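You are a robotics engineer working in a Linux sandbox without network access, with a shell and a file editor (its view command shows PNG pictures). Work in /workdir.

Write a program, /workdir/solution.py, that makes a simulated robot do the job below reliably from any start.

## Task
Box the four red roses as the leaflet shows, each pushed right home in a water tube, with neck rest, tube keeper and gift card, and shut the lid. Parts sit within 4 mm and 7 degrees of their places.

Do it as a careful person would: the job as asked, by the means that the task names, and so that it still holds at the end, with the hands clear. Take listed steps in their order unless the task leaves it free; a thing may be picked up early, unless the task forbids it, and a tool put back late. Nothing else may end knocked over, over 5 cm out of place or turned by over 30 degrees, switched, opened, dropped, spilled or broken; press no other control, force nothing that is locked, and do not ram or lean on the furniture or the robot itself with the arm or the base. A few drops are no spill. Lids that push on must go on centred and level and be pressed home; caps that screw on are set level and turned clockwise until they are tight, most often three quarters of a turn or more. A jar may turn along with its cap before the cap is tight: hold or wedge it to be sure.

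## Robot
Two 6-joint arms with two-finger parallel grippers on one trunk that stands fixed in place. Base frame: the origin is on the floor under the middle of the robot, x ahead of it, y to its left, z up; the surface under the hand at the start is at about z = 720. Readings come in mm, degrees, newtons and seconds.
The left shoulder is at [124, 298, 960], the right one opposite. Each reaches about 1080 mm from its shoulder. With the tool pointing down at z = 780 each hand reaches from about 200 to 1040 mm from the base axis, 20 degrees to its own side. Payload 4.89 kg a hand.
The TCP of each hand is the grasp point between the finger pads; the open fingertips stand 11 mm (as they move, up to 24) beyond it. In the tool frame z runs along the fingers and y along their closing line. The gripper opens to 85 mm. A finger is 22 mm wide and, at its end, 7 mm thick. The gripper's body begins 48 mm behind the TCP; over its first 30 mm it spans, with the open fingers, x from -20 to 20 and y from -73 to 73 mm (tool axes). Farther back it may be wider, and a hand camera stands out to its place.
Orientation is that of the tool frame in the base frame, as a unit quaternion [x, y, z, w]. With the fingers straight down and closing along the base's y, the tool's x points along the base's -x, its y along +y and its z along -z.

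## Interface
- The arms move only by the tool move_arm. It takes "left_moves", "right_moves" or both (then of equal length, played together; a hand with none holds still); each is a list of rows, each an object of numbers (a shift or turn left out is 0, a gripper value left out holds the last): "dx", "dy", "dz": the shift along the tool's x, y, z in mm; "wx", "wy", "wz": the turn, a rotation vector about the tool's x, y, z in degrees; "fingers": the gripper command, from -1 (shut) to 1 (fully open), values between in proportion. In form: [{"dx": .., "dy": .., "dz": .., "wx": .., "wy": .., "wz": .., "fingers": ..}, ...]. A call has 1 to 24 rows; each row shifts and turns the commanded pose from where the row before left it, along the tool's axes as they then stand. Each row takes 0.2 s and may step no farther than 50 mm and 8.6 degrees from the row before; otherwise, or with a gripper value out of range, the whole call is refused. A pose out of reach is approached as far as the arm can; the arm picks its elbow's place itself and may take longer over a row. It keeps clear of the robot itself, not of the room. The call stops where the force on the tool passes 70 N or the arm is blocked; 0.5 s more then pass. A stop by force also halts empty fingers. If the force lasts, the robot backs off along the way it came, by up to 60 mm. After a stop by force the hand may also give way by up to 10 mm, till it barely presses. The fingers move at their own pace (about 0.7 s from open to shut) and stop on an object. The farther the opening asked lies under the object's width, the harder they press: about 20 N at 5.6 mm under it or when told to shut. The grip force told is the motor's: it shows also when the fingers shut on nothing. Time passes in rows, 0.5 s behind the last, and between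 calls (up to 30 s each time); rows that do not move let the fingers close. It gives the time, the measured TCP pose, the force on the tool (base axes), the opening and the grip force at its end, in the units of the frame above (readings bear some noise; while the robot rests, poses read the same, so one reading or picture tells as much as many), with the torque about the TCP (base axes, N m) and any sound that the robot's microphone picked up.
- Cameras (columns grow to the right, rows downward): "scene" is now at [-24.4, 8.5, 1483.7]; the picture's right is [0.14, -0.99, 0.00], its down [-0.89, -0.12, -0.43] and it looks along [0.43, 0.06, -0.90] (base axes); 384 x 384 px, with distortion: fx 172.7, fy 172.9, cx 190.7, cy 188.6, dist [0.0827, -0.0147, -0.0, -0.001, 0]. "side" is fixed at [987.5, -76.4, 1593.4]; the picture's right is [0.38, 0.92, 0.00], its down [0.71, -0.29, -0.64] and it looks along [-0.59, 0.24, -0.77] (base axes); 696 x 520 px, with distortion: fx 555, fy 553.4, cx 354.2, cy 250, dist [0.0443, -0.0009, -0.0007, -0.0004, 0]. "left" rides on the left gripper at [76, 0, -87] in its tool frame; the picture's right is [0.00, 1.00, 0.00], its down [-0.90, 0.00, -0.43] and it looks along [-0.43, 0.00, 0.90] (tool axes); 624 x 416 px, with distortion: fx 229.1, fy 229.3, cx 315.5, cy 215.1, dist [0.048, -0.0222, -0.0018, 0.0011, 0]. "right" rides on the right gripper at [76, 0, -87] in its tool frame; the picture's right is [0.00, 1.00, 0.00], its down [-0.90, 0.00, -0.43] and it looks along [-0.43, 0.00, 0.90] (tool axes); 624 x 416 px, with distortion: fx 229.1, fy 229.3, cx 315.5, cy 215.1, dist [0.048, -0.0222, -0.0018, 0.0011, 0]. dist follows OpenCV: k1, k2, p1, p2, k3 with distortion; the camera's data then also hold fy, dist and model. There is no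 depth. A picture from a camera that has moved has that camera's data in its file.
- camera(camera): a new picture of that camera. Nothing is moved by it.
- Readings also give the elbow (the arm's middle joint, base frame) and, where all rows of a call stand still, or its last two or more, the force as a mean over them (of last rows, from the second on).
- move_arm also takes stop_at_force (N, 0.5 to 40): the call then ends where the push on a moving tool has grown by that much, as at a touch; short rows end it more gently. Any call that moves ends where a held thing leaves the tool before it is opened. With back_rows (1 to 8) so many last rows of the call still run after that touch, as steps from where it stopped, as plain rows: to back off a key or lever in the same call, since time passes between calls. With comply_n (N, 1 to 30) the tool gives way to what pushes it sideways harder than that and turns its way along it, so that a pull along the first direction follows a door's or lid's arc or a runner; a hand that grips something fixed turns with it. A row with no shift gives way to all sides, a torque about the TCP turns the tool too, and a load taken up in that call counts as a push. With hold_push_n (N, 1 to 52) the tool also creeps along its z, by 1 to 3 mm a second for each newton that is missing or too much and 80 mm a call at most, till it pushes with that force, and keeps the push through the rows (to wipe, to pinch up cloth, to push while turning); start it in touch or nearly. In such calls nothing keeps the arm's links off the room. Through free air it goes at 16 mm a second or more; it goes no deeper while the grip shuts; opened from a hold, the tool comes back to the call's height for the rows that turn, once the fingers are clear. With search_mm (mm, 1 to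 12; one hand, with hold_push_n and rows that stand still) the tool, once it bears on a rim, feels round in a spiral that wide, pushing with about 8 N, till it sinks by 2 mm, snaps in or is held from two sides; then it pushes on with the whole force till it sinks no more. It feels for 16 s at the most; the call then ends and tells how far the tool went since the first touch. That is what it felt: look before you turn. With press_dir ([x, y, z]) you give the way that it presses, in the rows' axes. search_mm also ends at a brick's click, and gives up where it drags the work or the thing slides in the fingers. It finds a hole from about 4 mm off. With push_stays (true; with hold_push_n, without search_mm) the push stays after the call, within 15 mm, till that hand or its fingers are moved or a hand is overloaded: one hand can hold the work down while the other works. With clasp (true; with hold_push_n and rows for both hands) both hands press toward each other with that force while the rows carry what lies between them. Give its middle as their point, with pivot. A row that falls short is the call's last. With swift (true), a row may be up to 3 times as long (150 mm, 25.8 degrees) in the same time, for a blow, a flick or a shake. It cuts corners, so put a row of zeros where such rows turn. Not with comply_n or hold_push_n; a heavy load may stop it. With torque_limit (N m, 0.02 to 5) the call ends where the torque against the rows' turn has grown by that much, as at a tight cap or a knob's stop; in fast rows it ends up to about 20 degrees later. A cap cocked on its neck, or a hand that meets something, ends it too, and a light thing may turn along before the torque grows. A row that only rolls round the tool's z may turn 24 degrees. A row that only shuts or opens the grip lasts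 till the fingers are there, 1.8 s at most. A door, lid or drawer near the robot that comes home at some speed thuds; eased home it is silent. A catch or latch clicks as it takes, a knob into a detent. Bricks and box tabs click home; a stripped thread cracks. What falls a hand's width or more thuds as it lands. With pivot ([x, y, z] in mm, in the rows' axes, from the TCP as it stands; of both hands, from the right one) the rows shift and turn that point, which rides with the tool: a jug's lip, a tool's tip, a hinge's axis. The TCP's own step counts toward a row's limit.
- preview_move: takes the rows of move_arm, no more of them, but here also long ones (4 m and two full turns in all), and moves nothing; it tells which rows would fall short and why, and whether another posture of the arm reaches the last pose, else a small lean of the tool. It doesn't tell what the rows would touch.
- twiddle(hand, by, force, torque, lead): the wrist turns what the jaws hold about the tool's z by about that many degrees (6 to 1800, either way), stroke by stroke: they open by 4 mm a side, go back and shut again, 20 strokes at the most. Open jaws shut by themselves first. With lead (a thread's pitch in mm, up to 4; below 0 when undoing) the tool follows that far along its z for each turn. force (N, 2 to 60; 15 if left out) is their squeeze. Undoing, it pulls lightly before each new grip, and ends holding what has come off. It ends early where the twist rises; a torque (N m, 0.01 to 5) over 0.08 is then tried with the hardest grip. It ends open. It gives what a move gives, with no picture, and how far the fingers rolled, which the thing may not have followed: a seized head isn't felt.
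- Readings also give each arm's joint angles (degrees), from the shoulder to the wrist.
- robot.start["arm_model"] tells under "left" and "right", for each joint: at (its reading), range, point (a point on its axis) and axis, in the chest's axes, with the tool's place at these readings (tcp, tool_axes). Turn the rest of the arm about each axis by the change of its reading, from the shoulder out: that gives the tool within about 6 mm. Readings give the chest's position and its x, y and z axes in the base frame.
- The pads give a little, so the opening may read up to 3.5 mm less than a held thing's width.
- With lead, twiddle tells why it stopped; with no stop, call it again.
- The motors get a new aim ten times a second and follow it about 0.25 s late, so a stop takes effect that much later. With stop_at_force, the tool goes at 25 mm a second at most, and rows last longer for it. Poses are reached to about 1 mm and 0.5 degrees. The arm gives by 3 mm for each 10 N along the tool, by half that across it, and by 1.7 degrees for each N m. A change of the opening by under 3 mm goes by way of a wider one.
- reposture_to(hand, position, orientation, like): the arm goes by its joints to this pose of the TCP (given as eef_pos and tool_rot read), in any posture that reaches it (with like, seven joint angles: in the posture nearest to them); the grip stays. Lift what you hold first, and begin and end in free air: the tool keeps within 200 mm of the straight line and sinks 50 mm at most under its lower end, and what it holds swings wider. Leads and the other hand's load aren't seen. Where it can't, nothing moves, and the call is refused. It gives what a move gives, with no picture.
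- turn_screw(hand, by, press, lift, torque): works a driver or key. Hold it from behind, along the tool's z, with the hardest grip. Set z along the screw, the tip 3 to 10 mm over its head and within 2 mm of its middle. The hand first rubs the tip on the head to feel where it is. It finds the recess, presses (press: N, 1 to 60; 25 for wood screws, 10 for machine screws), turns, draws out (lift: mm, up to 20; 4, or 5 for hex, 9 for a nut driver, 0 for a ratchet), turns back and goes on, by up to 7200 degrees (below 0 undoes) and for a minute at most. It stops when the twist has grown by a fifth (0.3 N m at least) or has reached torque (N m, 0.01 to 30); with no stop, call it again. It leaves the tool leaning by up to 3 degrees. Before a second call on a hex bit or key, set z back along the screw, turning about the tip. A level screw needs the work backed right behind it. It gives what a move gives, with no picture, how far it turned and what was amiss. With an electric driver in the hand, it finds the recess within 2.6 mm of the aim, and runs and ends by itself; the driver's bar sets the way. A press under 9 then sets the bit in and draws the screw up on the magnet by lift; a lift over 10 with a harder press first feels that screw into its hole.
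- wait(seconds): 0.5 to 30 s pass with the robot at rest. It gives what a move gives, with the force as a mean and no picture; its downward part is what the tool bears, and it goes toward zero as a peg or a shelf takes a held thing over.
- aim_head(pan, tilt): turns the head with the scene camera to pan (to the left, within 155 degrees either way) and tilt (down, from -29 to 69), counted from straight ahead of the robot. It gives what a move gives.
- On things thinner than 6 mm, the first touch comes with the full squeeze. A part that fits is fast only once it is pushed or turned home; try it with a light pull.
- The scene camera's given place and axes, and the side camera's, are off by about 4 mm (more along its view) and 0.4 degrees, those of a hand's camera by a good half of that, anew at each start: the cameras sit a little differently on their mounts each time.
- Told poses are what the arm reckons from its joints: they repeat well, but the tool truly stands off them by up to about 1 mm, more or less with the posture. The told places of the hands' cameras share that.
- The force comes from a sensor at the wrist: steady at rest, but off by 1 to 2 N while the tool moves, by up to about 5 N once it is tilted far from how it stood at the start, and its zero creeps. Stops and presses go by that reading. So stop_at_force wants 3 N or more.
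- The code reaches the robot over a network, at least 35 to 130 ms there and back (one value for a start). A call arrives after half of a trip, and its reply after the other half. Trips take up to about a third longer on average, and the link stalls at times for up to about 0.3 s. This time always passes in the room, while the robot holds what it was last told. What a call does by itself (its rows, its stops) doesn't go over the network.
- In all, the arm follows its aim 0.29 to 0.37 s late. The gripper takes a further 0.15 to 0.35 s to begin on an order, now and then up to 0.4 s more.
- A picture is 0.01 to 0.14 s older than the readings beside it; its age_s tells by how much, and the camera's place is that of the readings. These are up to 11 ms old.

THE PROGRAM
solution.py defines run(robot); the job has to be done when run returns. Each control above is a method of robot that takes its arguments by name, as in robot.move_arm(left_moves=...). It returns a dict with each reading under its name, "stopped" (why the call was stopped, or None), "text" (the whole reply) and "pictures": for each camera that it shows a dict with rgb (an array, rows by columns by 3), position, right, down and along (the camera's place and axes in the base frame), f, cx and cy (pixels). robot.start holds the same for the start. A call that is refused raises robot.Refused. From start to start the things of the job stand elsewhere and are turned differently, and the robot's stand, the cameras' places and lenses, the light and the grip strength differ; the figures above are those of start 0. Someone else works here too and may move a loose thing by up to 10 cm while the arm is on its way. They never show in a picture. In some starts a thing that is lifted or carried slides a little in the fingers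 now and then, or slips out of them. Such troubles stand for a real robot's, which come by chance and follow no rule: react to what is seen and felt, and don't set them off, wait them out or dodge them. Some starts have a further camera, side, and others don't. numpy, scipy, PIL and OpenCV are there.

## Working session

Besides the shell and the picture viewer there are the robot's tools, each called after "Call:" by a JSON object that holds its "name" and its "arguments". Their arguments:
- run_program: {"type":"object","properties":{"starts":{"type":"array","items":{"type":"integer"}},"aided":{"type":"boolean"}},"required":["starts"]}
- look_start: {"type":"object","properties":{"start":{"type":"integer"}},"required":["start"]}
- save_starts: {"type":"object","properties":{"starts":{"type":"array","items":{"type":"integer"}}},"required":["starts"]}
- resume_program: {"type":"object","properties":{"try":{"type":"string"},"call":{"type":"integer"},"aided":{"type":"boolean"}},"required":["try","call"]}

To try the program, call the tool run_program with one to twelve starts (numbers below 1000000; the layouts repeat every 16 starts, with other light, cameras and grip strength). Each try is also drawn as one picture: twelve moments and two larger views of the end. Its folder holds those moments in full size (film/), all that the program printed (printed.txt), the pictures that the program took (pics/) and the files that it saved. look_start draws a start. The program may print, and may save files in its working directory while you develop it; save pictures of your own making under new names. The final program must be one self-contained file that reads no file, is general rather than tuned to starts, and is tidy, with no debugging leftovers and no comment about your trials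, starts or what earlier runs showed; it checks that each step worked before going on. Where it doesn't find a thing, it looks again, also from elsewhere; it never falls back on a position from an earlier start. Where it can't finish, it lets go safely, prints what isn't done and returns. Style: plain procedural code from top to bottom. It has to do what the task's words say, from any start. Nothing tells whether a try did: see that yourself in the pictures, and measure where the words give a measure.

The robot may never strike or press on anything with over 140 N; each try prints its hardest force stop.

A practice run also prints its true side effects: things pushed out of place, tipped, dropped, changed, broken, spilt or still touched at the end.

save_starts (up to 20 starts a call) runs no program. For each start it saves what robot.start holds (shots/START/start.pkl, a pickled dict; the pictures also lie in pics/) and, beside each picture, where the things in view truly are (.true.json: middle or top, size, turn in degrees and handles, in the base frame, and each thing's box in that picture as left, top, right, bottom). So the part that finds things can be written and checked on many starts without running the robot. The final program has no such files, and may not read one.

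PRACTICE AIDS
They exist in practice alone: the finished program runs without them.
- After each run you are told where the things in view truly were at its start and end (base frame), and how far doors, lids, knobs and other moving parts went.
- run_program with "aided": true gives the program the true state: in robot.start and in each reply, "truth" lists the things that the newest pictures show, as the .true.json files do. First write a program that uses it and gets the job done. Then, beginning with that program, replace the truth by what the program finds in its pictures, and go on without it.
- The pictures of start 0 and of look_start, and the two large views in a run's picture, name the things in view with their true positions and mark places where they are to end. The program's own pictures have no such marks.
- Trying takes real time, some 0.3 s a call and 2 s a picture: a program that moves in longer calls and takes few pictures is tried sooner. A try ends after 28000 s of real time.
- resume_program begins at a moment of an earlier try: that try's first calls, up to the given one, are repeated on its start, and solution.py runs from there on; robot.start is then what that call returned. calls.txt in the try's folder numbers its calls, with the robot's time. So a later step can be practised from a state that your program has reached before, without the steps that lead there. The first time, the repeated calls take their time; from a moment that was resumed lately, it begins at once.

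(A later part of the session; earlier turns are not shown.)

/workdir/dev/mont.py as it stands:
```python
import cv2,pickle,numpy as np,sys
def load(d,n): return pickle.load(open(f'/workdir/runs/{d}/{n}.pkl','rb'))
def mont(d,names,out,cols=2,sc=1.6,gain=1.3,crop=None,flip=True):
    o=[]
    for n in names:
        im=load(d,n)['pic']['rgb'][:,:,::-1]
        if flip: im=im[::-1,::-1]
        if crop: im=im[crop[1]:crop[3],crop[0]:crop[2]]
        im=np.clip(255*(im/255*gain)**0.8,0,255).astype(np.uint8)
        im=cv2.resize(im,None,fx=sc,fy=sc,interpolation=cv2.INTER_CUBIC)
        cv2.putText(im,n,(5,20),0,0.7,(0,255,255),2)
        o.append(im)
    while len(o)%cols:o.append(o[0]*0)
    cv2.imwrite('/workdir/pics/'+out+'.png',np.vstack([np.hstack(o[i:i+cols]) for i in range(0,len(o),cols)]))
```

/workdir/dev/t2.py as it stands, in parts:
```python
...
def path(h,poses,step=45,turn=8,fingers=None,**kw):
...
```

```bash
cd /workdir; for r in runs/014*; do echo $r; grep -e SLID -e STOP -e LOST -e MOVED -e STUCK -e '!!' -e thud -e 'changed' -e 'NO AZ' $r/out.txt | grep -v 'changed card gift' | cut -c1-220 ; done
```

```text
runs/014_start10
  !! start [558.   9. 853.] err [ 4.5 19.1 -0.2]  [-0.2, -0.1, -0.3] ['ow 8 (row 8: joint 6 at its end (1 is at the shoulder); short by 1.0 mm and 8.0 degrees)']
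  !! start [500. 332. 933.] err [  63.8 -302.8  -80.7]  [-0.1, -0.5, -0.7] ['ow 1 (row 1: joint 6 at its end (1 is at the shoulder); short by 20.0 mm and 8.0 degrees)']
  !! card [323. -95. 845.] err [239.2 122.   55.3]  [-0.1, -0.2, -0.6] ['ow 3 (row 3: joint 6 at its end (1 is at the shoulder); short by 16.0 mm and 8.0 degrees)']
  !! card [313. -70. 815.] err [249.5  97.3  85.1]  [-0.3, -0.6, -0.7] ['ow 1 (row 1: joint 6 at its end (1 is at the shoulder); short by 17.0 mm and 8.0 degrees)']
  !! card [313. -70. 795.] err [245.9  90.4 103.5]  [-0.1, -0.6, 0.5] ['ow 1 (row 1: joint 6 at its end (1 is at the shoulder); short by 8.0 mm and 4.0 degrees)']
  !! card [313. -70. 820.] err [243.2  84.4  76.6]  [0.1, -0.1, -0.1] ['ow 1 (row 1: joint 6 at its end (1 is at the shoulder); short by 7.0 mm and 3.0 degrees)']
  !! card [323. -70. 880.] err [232.9  83.6  16.9]  [0.3, -0.7, 0.1] ['ow 1 (row 1: joint 6 at its end (1 is at the shoulder); short by 15.0 mm and 7.0 degrees)']
  SLID card 48.5 [-264.7  -37.5  143.2] -> [-262.1  -37.   144.5] [314.0, -95.0, 753.0] -87.0 9 gap 0.0
  !! card [495.  93. 861.] err [ 61.  -80.1  35.7]  [0.1, -0.5, 0.1] ['ow 2 (row 2: joint 6 at its end (1 is at the shoulder); short by 7.0 mm and 8.0 degrees)']
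  !! card [495.  93. 827.] err [ 61.9 -82.8  68.2]  [-0.5, -0.5, -0.2] ['ow 1 (row 1: joint 6 at its end (1 is at the shoulder); short by 5.0 mm and 5.0 degrees)']
  !! card [495.  93. 809.] err [ 62.6 -85.4  85.3]  [0.2, -0.5, 0.1] ['ow 1 (row 1: joint 6 at its end (1 is at the shoulder); short by 4.0 mm and 4.0 degrees)']
  !! card [495.  93. 869.] err [ 62.6 -85.4  25.3]  [0.2, -1.2, 0.0] ['ow 1 (row 1: joint 6 at its end (1 is at the shoulder); short by 7.0 mm and 8.0 degrees)']
  SLID neck 78.9 [ 0.1  0.1 27. ] -> [ -2.9  -3.4 138.9] [407.0, 118.0, 741.0] -84.0 90 gap 0.0
  changed neck neck rest [394.0, 115.0, 745.0] [407.0, 118.0, 741.0] -84.0 90
  changed neck tube keeper [429.0, 119.0, 753.0] [433.0, 119.0, 753.0] -84.0 11
  STOP neck [404. 114. 880.] stopped in row 1 (right hand): the held thing left the tool; the commanded pose is now the measured 
  LOST [([407.0, 118.0, 741.0], -84.0, 90)]
  SLID r0 97.8 [-38.3  -0.   -7.5] -> [-49.7  -1.6  20.5] [443.0, -344.0, 734.0] -1.0 85 gap 0.0
  STOP r0 [ 411. -344.  795.] stopped in row 3 (right hand): the held thing left the tool; the commanded pose is now the measured 
  LOST [([447.0, -257.0, 734.0], 0.0, 85), ([443.0, -344.0, 734.0], -1.0, 85)]
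  SLID r1 170.9 [-66.8  -0.4 -23.5] -> [-64.7   0.1 -21.9] [477.0, 263.0, 1013.0] 29.0 0 gap 6.0
  !! r1 [462. 254. 828.] err [-0.5 -0.5 13.5] F [0.8, -1.0, -0.3] []
  SLID r1 191.9 [-64.7   0.1 -21.9] -> [-68.7   0.4 -13.6] [588.0, 24.0, 766.0] 96.0 97 gap 6.0
  !! r1 [590.  89. 764.] err [-0.1 -0.5 29.4] F [1.3, -2.0, -0.6] []
  changed tube slotted block [411.0, 117.0, 729.0] [415.0, 117.0, 729.0] -84.0 0
  SLID tube 317.5 [-0.1  0.  35.3] -> [-0.5 -0.3 38.9] [577.0, 168.0, 799.0] 178.0 1 gap 6.0
runs/014_start11
  SLID r0 101.1 [-37.8   0.5  -7.6] -> [-39.6  -0.2  -5.5] [500.0, -1.0, 982.0] 1.0 43 gap 6.0
  SLID r0 104.3 [-39.6  -0.2  -5.5] -> [-40.4   0.8  -2.8] [431.0, 268.0, 979.0] 30.0 7 gap 6.0
  !! r0 [413. 257. 843.] err [-0.3 -0.1 57.6] F [1.0, -1.8, 0.9] []
  STUCK r0 -0.4
  SLID r0 116.5 [-40.4   0.8  -2.8] -> [-41.5   1.   -0. ] [432.0, 270.0, 886.0] 31.0 10 gap 6.0
  !! r0 [413. 257. 826.] err [-0.5 -0.1 25.6] F [1.0, -1.9, 1.3] []
  SLID r0 122.3 [-41.5   1.   -0. ] -> [-38.3   0.5   4.9] [503.0, -1.0, 973.0] 1.0 55 gap 6.0
  SLID r0 127.0 [-38.3   0.5   4.9] -> [-36.7  -1.8   1.2] [561.0, 57.0, 793.0] 16.0 100 gap 6.0
  !! r0 [556.  86. 761.] err [ 0.4 -0.4 22.9] F [0.6, -1.5, 0.4] []
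  SLID tube 330.6 [ 0.5  1.1 35.1] -> [ 1.1  0.5 38.4] [509.0, 164.0, 819.0] -180.0 0 gap 6.0
  SLID tube 331.8 [ 1.1  0.5 38.4] -> [ 1.3  0.6 42.1] [509.0, 163.0, 813.0] -166.0 1 gap 6.0
  SLID tube 336.0 [ 1.3  0.6 42.1] -> [ 0.9 -2.6 41.6] [509.0, 159.0, 797.0] -179.0 8 gap 6.8
  !! tube [510. 163. 780.] err [ 0.2  0.4 57.1] F [1.0, -1.8, 0.0] []
  changed tube tube keeper [510.0, 160.0, 795.0] [510.0, 159.0, 789.0] -178.0 13
  !! lid [496.  20. 956.] err [19.8  0.3 10.7] F [0.6, -0.5, 1.5] []
  !! lid [472.  20. 935.] err [40.5 -0.1 27.7] F [1.4, -1.4, 0.6] []
  changed lid long rose box [510.0, 20.0, 752.0] [485.0, 20.0, 752.0] -90.0 0
  changed lid neck rest [510.0, 8.0, 743.0] [485.0, 8.0, 743.0] -180.0 0
  changed lid tube keeper [510.0, 159.0, 789.0] [483.0, 159.0, 789.0] -178.0 14
  changed lid gift card [432.0, 63.0, 751.0] [407.0, 62.0, 751.0] -90.0 0
  !! lid [451.  20. 911.] err [58.4  0.  49.5] F [0.8, 0.5, 1.1] []
  !! lid [435.  20. 883.] err [71.7  0.7 75.1] F [1.3, 0.0, 2.6] []
  !! lid [424.  20. 852.] err [ 80.7  -0.3 102.4] F [1.2, -1.5, 2.6] []
  !! lid [419.  20. 830.] err [ 83.8   0.  122.5] F [3.2, -0.7, 2.7] []
  changed lid long rose box [485.0, 20.0, 752.0] [474.0, 20.0, 752.0] -90.0 0
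  changed lid neck rest [485.0, 8.0, 743.0] [474.0, 8.0, 743.0] 180.0 0
  changed lid tube keeper [483.0, 159.0, 789.0] [473.0, 160.0, 788.0] -178.0 15
  changed lid gift card [407.0, 62.0, 751.0] [396.0, 63.0, 751.0] -90.0 0
  !! lid [418.  20. 814.] err [ 84.6   0.2 136.8] F [2.6, -0.8, 2.4] []
  !! lid [417.  20. 805.] err [ 83.4   0.4 145.1] F [2.2, -0.2, 2.6] []
  !! lid [418.  20. 795.] err [ 82.5   0.  152.6] F [2.4, -0.6, 2.6] []
  changed lid long rose box [474.0, 20.0, 752.0] [458.0, 20.0, 752.0] -91.0 0
  changed lid neck rest [474.0, 8.0, 743.0] [458.0, 8.0, 743.0] 179.0 0
  changed lid tube keeper [473.0, 160.0, 788.0] [460.0, 160.0, 787.0] -179.0 17
  changed lid gift card [396.0, 63.0, 751.0] [381.0, 65.0, 751.0] -91.0 0
  changed lid slotted block [353.0, 130.0, 729.0] [343.0, 130.0, 729.0] -91.0 0
runs/014_start12
runs/014_start13
  SLID r1 190.1 [-67.3  -0.2 -23.3] -> [-65.1   1.  -23.7] [439.0, -30.0, 752.0] 47.0 90 gap 5.9
runs/014_start14
  SLID r2 216.4 [-37.8   0.   -6.8] -> [-35.7   0.3  -4.2] [489.0, 218.0, 947.0] 27.0 2 gap 5.9
  !! r2 [474. 210. 826.] err [ 0.4  0.2 14. ] F [1.2, -0.7, 0.0] []
  !! r2 [461.  45. 762.] err [ 0.1  0.8 40.4] F [-0.9, -2.0, -0.6] []
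  SLID tube 309.0 [-0.4  0.  34.8] -> [ 0.1  0.2 40.3] [479.0, 123.0, 818.0] 179.0 1 gap 5.9
runs/014_start15
  !! start [502.  13. 853.] err [ 2.7 19.4  0.2]  [-0.9, 0.9, 0.6] ['ow 7 (row 7: joint 6 at its end (1 is at the shoulder); short by 1.0 mm and 3.0 degrees)']
  !! start [536. 345. 933.] err [ -29.7 -312.   -79.8]  [-0.1, 0.5, 0.6] ['ow 1 (row 1: joint 6 at its end (1 is at the shoulder); short by 20.0 mm and 8.0 degrees)']
  !! card [321. -95. 845.] err [184.9 125.9  54.7]  [-0.3, 1.0, 0.2] ['ow 3 (row 3: joint 6 at its end (1 is at the shoulder); short by 12.0 mm and 8.0 degrees)']
  !! card [315. -69. 815.] err [190.7  99.9  84.5]  [-0.2, 0.4, 0.9] ['ow 1 (row 1: joint 6 at its end (1 is at the shoulder); short by 13.0 mm and 8.0 degrees)']
  !! card [315. -69. 795.] err [189.2  93.4 102.3]  [-0.6, 0.0, -0.1] ['ow 1 (row 1: joint 6 at its end (1 is at the shoulder); short by 9.0 mm and 5.0 degrees)']
  !! card [315. -69. 820.] err [188.8  87.1  75.9]  [-0.4, 1.0, 0.0] ['ow 1 (row 1: joint 6 at its end (1 is at the shoulder); short by 7.0 mm and 5.0 degrees)']
  !! card [325. -69. 880.] err [178.6  86.6  16.1]  [0.0, 1.2, -0.4] ['ow 1 (row 1: joint 6 at its end (1 is at the shoulder); short by 11.0 mm and 8.0 degrees)']
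  !! card [437.  96. 861.] err [ 67.1 -78.5  35.1]  [0.1, 1.4, -0.2] ['ow 2 (row 2: joint 6 at its end (1 is at the shoulder); short by 7.0 mm and 8.0 degrees)']
  SLID card 47.3 [-222.3  -18.5  145. ] -> [-219.7  -16.3  144.8] [312.0, -94.0, 753.0] -97.0 9 gap 0.0
  !! card [437.  96. 827.] err [ 67.9 -82.6  68.4]  [-0.5, 0.3, 0.8] ['ow 1 (row 1: joint 6 at its end (1 is at the shoulder); short by 5.0 mm and 5.0 degrees)']
  !! card [437.  96. 809.] err [ 69.5 -84.8  84.5]  [-0.3, -0.1, 0.5] ['ow 1 (row 1: joint 6 at its end (1 is at the shoulder); short by 4.0 mm and 3.0 degrees)']
  !! card [437.  96. 869.] err [ 69.4 -84.6  24.5]  [0.1, 0.1, 0.2] ['ow 1 (row 1: joint 6 at its end (1 is at the shoulder); short by 8.0 mm and 8.0 degrees)']
  SLID r1 165.4 [-67.1   0.2 -22.7] -> [-66.1   0.2 -20. ] [514.0, 281.0, 1012.0] 28.0 2 gap 6.1
  !! r1 [498. 270. 845.] err [ 1.   0.1 38.9] F [2.4, -3.0, 0.2] []
  STUCK r1 -19.1
  !! r1 [498. 270. 828.] err [-0.1 -0.1 13.4] F [1.8, -3.1, 2.7] []
  SLID r1 193.7 [-66.1   0.2 -20. ] -> [-63.7   0.4 -21.6] [532.0, 28.0, 751.0] 157.0 91 gap 6.1
  TUBE MOVED [559.0, 278.0, 766.0] [556.0, 277.0, 766.0]
  TUBE MOVED [605.0, 278.0, 766.0] [602.0, 276.0, 766.0]
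runs/014_start17
runs/014_start18
  changed r3 long rose box [528.0, 11.0, 752.0] [523.0, 11.0, 752.0] -87.0 0
  changed r3 neck rest [529.0, 0.0, 743.0] [524.0, -1.0, 743.0] -177.0 1
  changed r3 gift card [448.0, 54.0, 760.0] [442.0, 52.0, 760.0] -88.0 15
   lid heard: thud
  changed lid gift card [443.0, 53.0, 760.0] [443.0, 51.0, 751.0] -88.0 0
runs/014_start4
   card heard: thud
  STOP card [413. -79. 872.] stopped in row 7 (right hand): the held thing left the tool; the commanded pose is now the measured 
  SLID card 38.7 [-0.6 -0.7 42.7] -> [ 11.4   6.1 138. ] [407.0, -92.0, 734.0] -93.0 62 gap 0.0
  LOST [([407.0, -92.0, 734.0], -93.0, 62)]
   r2 heard: thud
  STOP r2 [ 361. -357.  916.] stopped in row 4 (right hand): the held thing left the tool; the commanded pose is now the measured 
  SLID r2 187.7 [-37.5   0.5  -7.2] -> [-109.5   -7.5  147.1] [381.0, -365.0, 734.0] 80.0 85 gap 0.0
  LOST [([381.0, -365.0, 734.0], 80.0, 85), ([569.0, -53.0, 750.0], -3.0, 90)]
  ROSE MOVED [381.0, -365.0, 734.0] [325.0, -400.0, 757.0] -104.0
   r2 heard: thud
  !! r2 [ 326. -395.  800.] err [3.2 3.  5.5]  [1.2, 0.6, -1.1] ["ow 19 (row 19: the arm would meet the robot's body; short by 7.0 mm and 0.0 degrees)"]
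  ROSE MOVED [325.0, -400.0, 757.0] [296.0, -410.0, 732.0] 82.0
  !! r2 [ 295. -415.  800.] err [34.4 15.4 99.9]  [0.8, 0.5, -0.8] ["ow 6 (row 6: the arm would meet the robot's body; short by 2.0 mm and 5.0 degrees)"]
  !! r2 [ 292. -441.  755.] err [ 37.9  41.1 145. ]  [0.9, 0.4, -0.2] ["ow 1 (row 1: the arm would meet the robot's body; short by 8.0 mm and 8.0 degrees)"]
  !! r2 [ 291. -446.  745.] err [ 38.2  46.2 155.4]  [0.8, 0.9, -0.9] []
  !! r2 [ 329. -400.  929.] err [  0.2   0.  -28.8]  [0.6, 1.1, -0.9] ["ow 1 (row 1: the arm would meet the robot's body; short by 1.0 mm and 6.0 degrees)"]
  !! r2 [ 302. -370.  744.] err [ 27.4 -30.7 156.6]  [0.6, 0.9, -1.0] ["ow 1 (row 1: the arm would meet the robot's body; short by 7.0 mm and 8.0 degrees)"]
  STOP r2 [ 460. -445.  878.] stopped in row 18 (right hand): the force on the tool passed its limit at 70 N (the readings are fro
  SLID r2 234.8 [-106.4  -23.   131.5] -> [-215.1   51.1  -25.3] [296.0, -410.0, 732.0] 82.0 84 gap 0.0
  !! r2 [ 648. -104.  903.] err [-187.9 -340.7  -25.5] F [3.5, 3.5, -2.4] []
  NO AZ right hand would fall short: row 1, 2, 3, 4 (row 1: the arm would meet the robot's body; short by 222.0 mm and 43.0 degrees; no clear posture reaches the last pose from here)
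  STOP r2 [ 462. -436.  879.] stopped in row 2 (right hand): the force on the tool passed its limit at 70 N (the readings are from
  !! r2 [ 379.  327. 1010.] err [  83.3 -762.6 -131.3] F [3.5, 3.4, -2.3] []
  STOP r2 [ 462. -436.  880.] stopped in row 2 (right hand): the force on the tool passed its limit at 70 N (the readings are from
  !! r2 [379. 327. 980.] err [  82.5 -762.7 -100.1] F [3.9, 3.4, -2.3] []
  STOP r2 [ 461. -432.  880.] stopped in row 2 (right hand): the force on the tool passed its limit at 70 N (the readings are from
  STOP r2 [ 460. -430.  883.] stopped in row 2 (right hand): the force on the tool passed its limit at 70 N (the readings are from
  STOP r2 [ 461. -429.  883.] stopped in row 2 (right hand): the arm was blocked (hand on something outside); the commanded pose i
  STOP r2 [ 461. -428.  883.] stopped in row 2 (right hand): the arm was blocked (hand on something outside); the commanded pose i
  STOP r2 [ 461. -440.  892.] stopped in row 3 (right hand): the arm was blocked (hand on something outside); the commanded pose i
  !! r2 [379. 327. 908.] err [  82.  -766.4  -16.4] F [3.7, 3.8, -2.2] []
  STUCK r2 -74.4
  STOP r2 [ 459. -430.  892.] stopped in row 10 (right hand): the arm was blocked (hand on something outside); the commanded pose 
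  !! r2 [379. 327. 891.] err [  80.1 -756.9    1.4] F [3.3, -2.2, -1.1] []
  STOP r2 [ 459. -440.  900.] stopped in row 3 (right hand): the arm was blocked (hand on something outside); the commanded pose i
  !! r2 [379. 327. 946.] err [  79.8 -767.   -46.2] F [3.9, 4.7, -2.2] []
  STOP r2 [ 457. -431.  903.] stopped in row 3 (right hand): the arm was blocked (hand on something outside); the commanded pose i
  !! r2 [ 379.  327. 1010.] err [  78.3 -757.4 -107.4] F [4.0, 3.4, -2.1] []
  STOP r2 [ 458. -431.  903.] stopped in row 2 (right hand): the arm was blocked (hand on something outside); the commanded pose i
  !! r2 [ 648. -104.  903.] err [-190.6 -326.8   -0.4] F [4.1, 4.1, -2.1] []
  STOP r2 [ 460. -427.  904.] stopped in row 2 (right hand): the arm was blocked (hand on something outside); the commanded pose i
  !! r2 [499. -80. 639.] err [ -39.1 -347.3  264.8] F [4.0, 3.2, -2.5] []
  STOP r2 [ 463. -426.  904.] stopped in row 2 (right hand): the arm was blocked (hand on something outside); the commanded pose i
  STOP r2 [ 465. -426.  905.] stopped in row 2 (right hand): the arm was blocked (hand on something outside); the commanded pose i
  STOP r2 [ 468. -425.  905.] stopped in row 2 (right hand): the arm was blocked (hand on something outside); the commanded pose i
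  STOP r2 [ 469. -425.  906.] stopped in row 2 (right hand): the arm was blocked (hand on something outside); the commanded pose i
  STOP r2 [ 472. -424.  906.] stopped in row 4 (right hand): the arm was blocked (hand on something outside); the commanded pose i
  !! r2 [499. -80. 585.] err [ -27.6 -344.8  321.7] F [3.1, 6.7, -7.8] []
   r3 heard: thud
  SLID r3 273.6 [-68.    0.7 -23.4] -> [-102.5    8.1  155.6] [374.0, -306.0, 733.0] -84.0 86 gap 0.0
  STOP r3 [ 362. -315.  919.] stopped in row 1 (right hand): the held thing left the tool; the commanded pose is now the measured 
  LOST [([374.0, -305.0, 734.0], -85.0, 87), ([533.0, -87.0, 751.0], 83.0, 91)]
runs/014_start5
  !! start [397. 420. 933.] err [-0.7 -6.7 -2.4]  [-0.2, 0.3, 0.2] ['ow 8 (row 8: joint 3 at its end (1 is at the shoulder); short by 8.0 mm and 0.0 degrees)']
  SLID r1 168.9 [-67.3   0.1 -22.9] -> [-65.8   0.4 -20.9] [374.0, 355.0, 1011.0] 29.0 2 gap 5.9
  !! r1 [359. 345. 828.] err [-0.1  0.1 13. ] F [5.3, -0.1, -2.1] []
  SLID r2 218.6 [-36.9  -0.6  -7. ] -> [-38.7   0.1  -3.5] [422.0, 92.0, 981.0] 1.0 44 gap 5.9
  TUBE MOVED [420.0, 355.0, 766.0] [417.0, 354.0, 766.0]
  !! r2 [404. 346. 844.] err [ 0.2 -0.4 38.3] F [5.0, -0.1, -4.8] []
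  STUCK r2 -19.7
  changed r2 tube rack [393.0, 352.0, 738.0] [390.0, 351.0, 738.0] -88.0 0
  SLID r2 260.3 [-38.7   0.1  -3.5] -> [-37.1   0.2  -6.5] [384.0, 145.0, 752.0] 7.0 90 gap 5.9
  TUBE MOVED [466.0, 357.0, 766.0] [459.0, 353.0, 766.0]
runs/014_start7
runs/014_start9
  !! start [430.   8. 853.] err [ 9.9 19.7  0.2]  [-0.2, 0.2, 0.3] ['ow 7 (row 7: joint 6 at its end (1 is at the shoulder); short by 1.0 mm and 6.0 degrees)']
  !! start [430. 324. 933.] err [   9.8 -296.6  -79.8]  [0.1, 0.3, 0.7] ['ow 1 (row 1: joint 6 at its end (1 is at the shoulder); short by 18.0 mm and 8.0 degrees)']
  !! card [255. -78. 845.] err [185.  105.4  55. ]  [0.4, 0.6, 0.5] ['ow 3 (row 3: joint 6 at its end (1 is at the shoulder); short by 11.0 mm and 8.0 degrees)']
  !! card [254. -53. 815.] err [186.1  79.5  84.7]  [-0.2, 0.4, 0.6] ['ow 1 (row 1: joint 6 at its end (1 is at the shoulder); short by 11.0 mm and 8.0 degrees)']
  !! card [254. -53. 795.] err [186.2  74.3 103. ]  [-0.2, 0.8, 0.4] ['ow 1 (row 1: joint 6 at its end (1 is at the shoulder); short by 9.0 mm and 6.0 degrees)']
  !! card [254. -53. 820.] err [185.8  68.6  76.2]  [0.1, 0.8, -0.2] ['ow 1 (row 1: joint 6 at its end (1 is at the shoulder); short by 7.0 mm and 5.0 degrees)']
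  !! card [264. -53. 880.] err [175.9  67.5  16.8]  [-0.1, 0.4, 0.5] ['ow 1 (row 1: joint 6 at its end (1 is at the shoulder); short by 10.0 mm and 8.0 degrees)']
  !! card [373.  94. 861.] err [ 67.2 -79.6  35.7]  [-0.1, 0.4, 0.7] ['ow 2 (row 2: joint 6 at its end (1 is at the shoulder); short by 7.0 mm and 8.0 degrees)']
  SLID card 47.9 [-209.2  -47.7  145.8] -> [-207.5  -45.8  145.7] [246.0, -77.0, 753.0] -108.0 9 gap 0.0
  !! card [373.  94. 827.] err [ 68.7 -82.7  69. ]  [0.2, 0.4, 0.6] ['ow 1 (row 1: joint 6 at its end (1 is at the shoulder); short by 5.0 mm and 5.0 degrees)']
  !! card [373.  94. 809.] err [ 70.5 -85.6  85.2]  [-0.1, 0.9, 0.0] ['ow 1 (row 1: joint 6 at its end (1 is at the shoulder); short by 4.0 mm and 4.0 degrees)']
  !! card [373.  94. 869.] err [ 70.4 -85.5  25.4]  [-0.5, 0.6, 0.0] ['ow 1 (row 1: joint 6 at its end (1 is at the shoulder); short by 7.0 mm and 8.0 degrees)']
  !! neck [445.   9. 764.] err [ 0.5 -0.  44.2] F [0.1, 0.2, -0.3] []
  changed neck neck rest [446.0, 9.0, 781.0] [446.0, 8.0, 743.0] 176.0 0
  !! r1 [382. 252. 828.] err [-0.4 -0.3 12.1] F [-3.6, 0.9, -1.1] []
  !! r3 [513. 241. 820.] err [-0.7 -0.2 12.3] F [-3.1, 0.4, -1.1] []
   lid heard: thud
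```

```bash
cd /workdir
python - <<'E'
import sys;sys.path.insert(0,'/workdir/dev')
from mont import *
import glob
o=[]
for d in sorted(glob.glob('/workdir/runs/01[234]_*')):
    im=pickle.load(open(d+'/sv_c.pkl','rb'))['pic']['rgb'][::-1,::-1,::-1][100:416,60:560].copy()
    cv2.putText(im,d.split('start')[1],(5,20),0,0.7,(0,255,255),2);o.append(im)
cv2.imwrite('/workdir/pics/m1.png',np.vstack([np.hstack(o[i:i+4]) for i in range(0,20,4)]))
E
```

```text
(no output)
```

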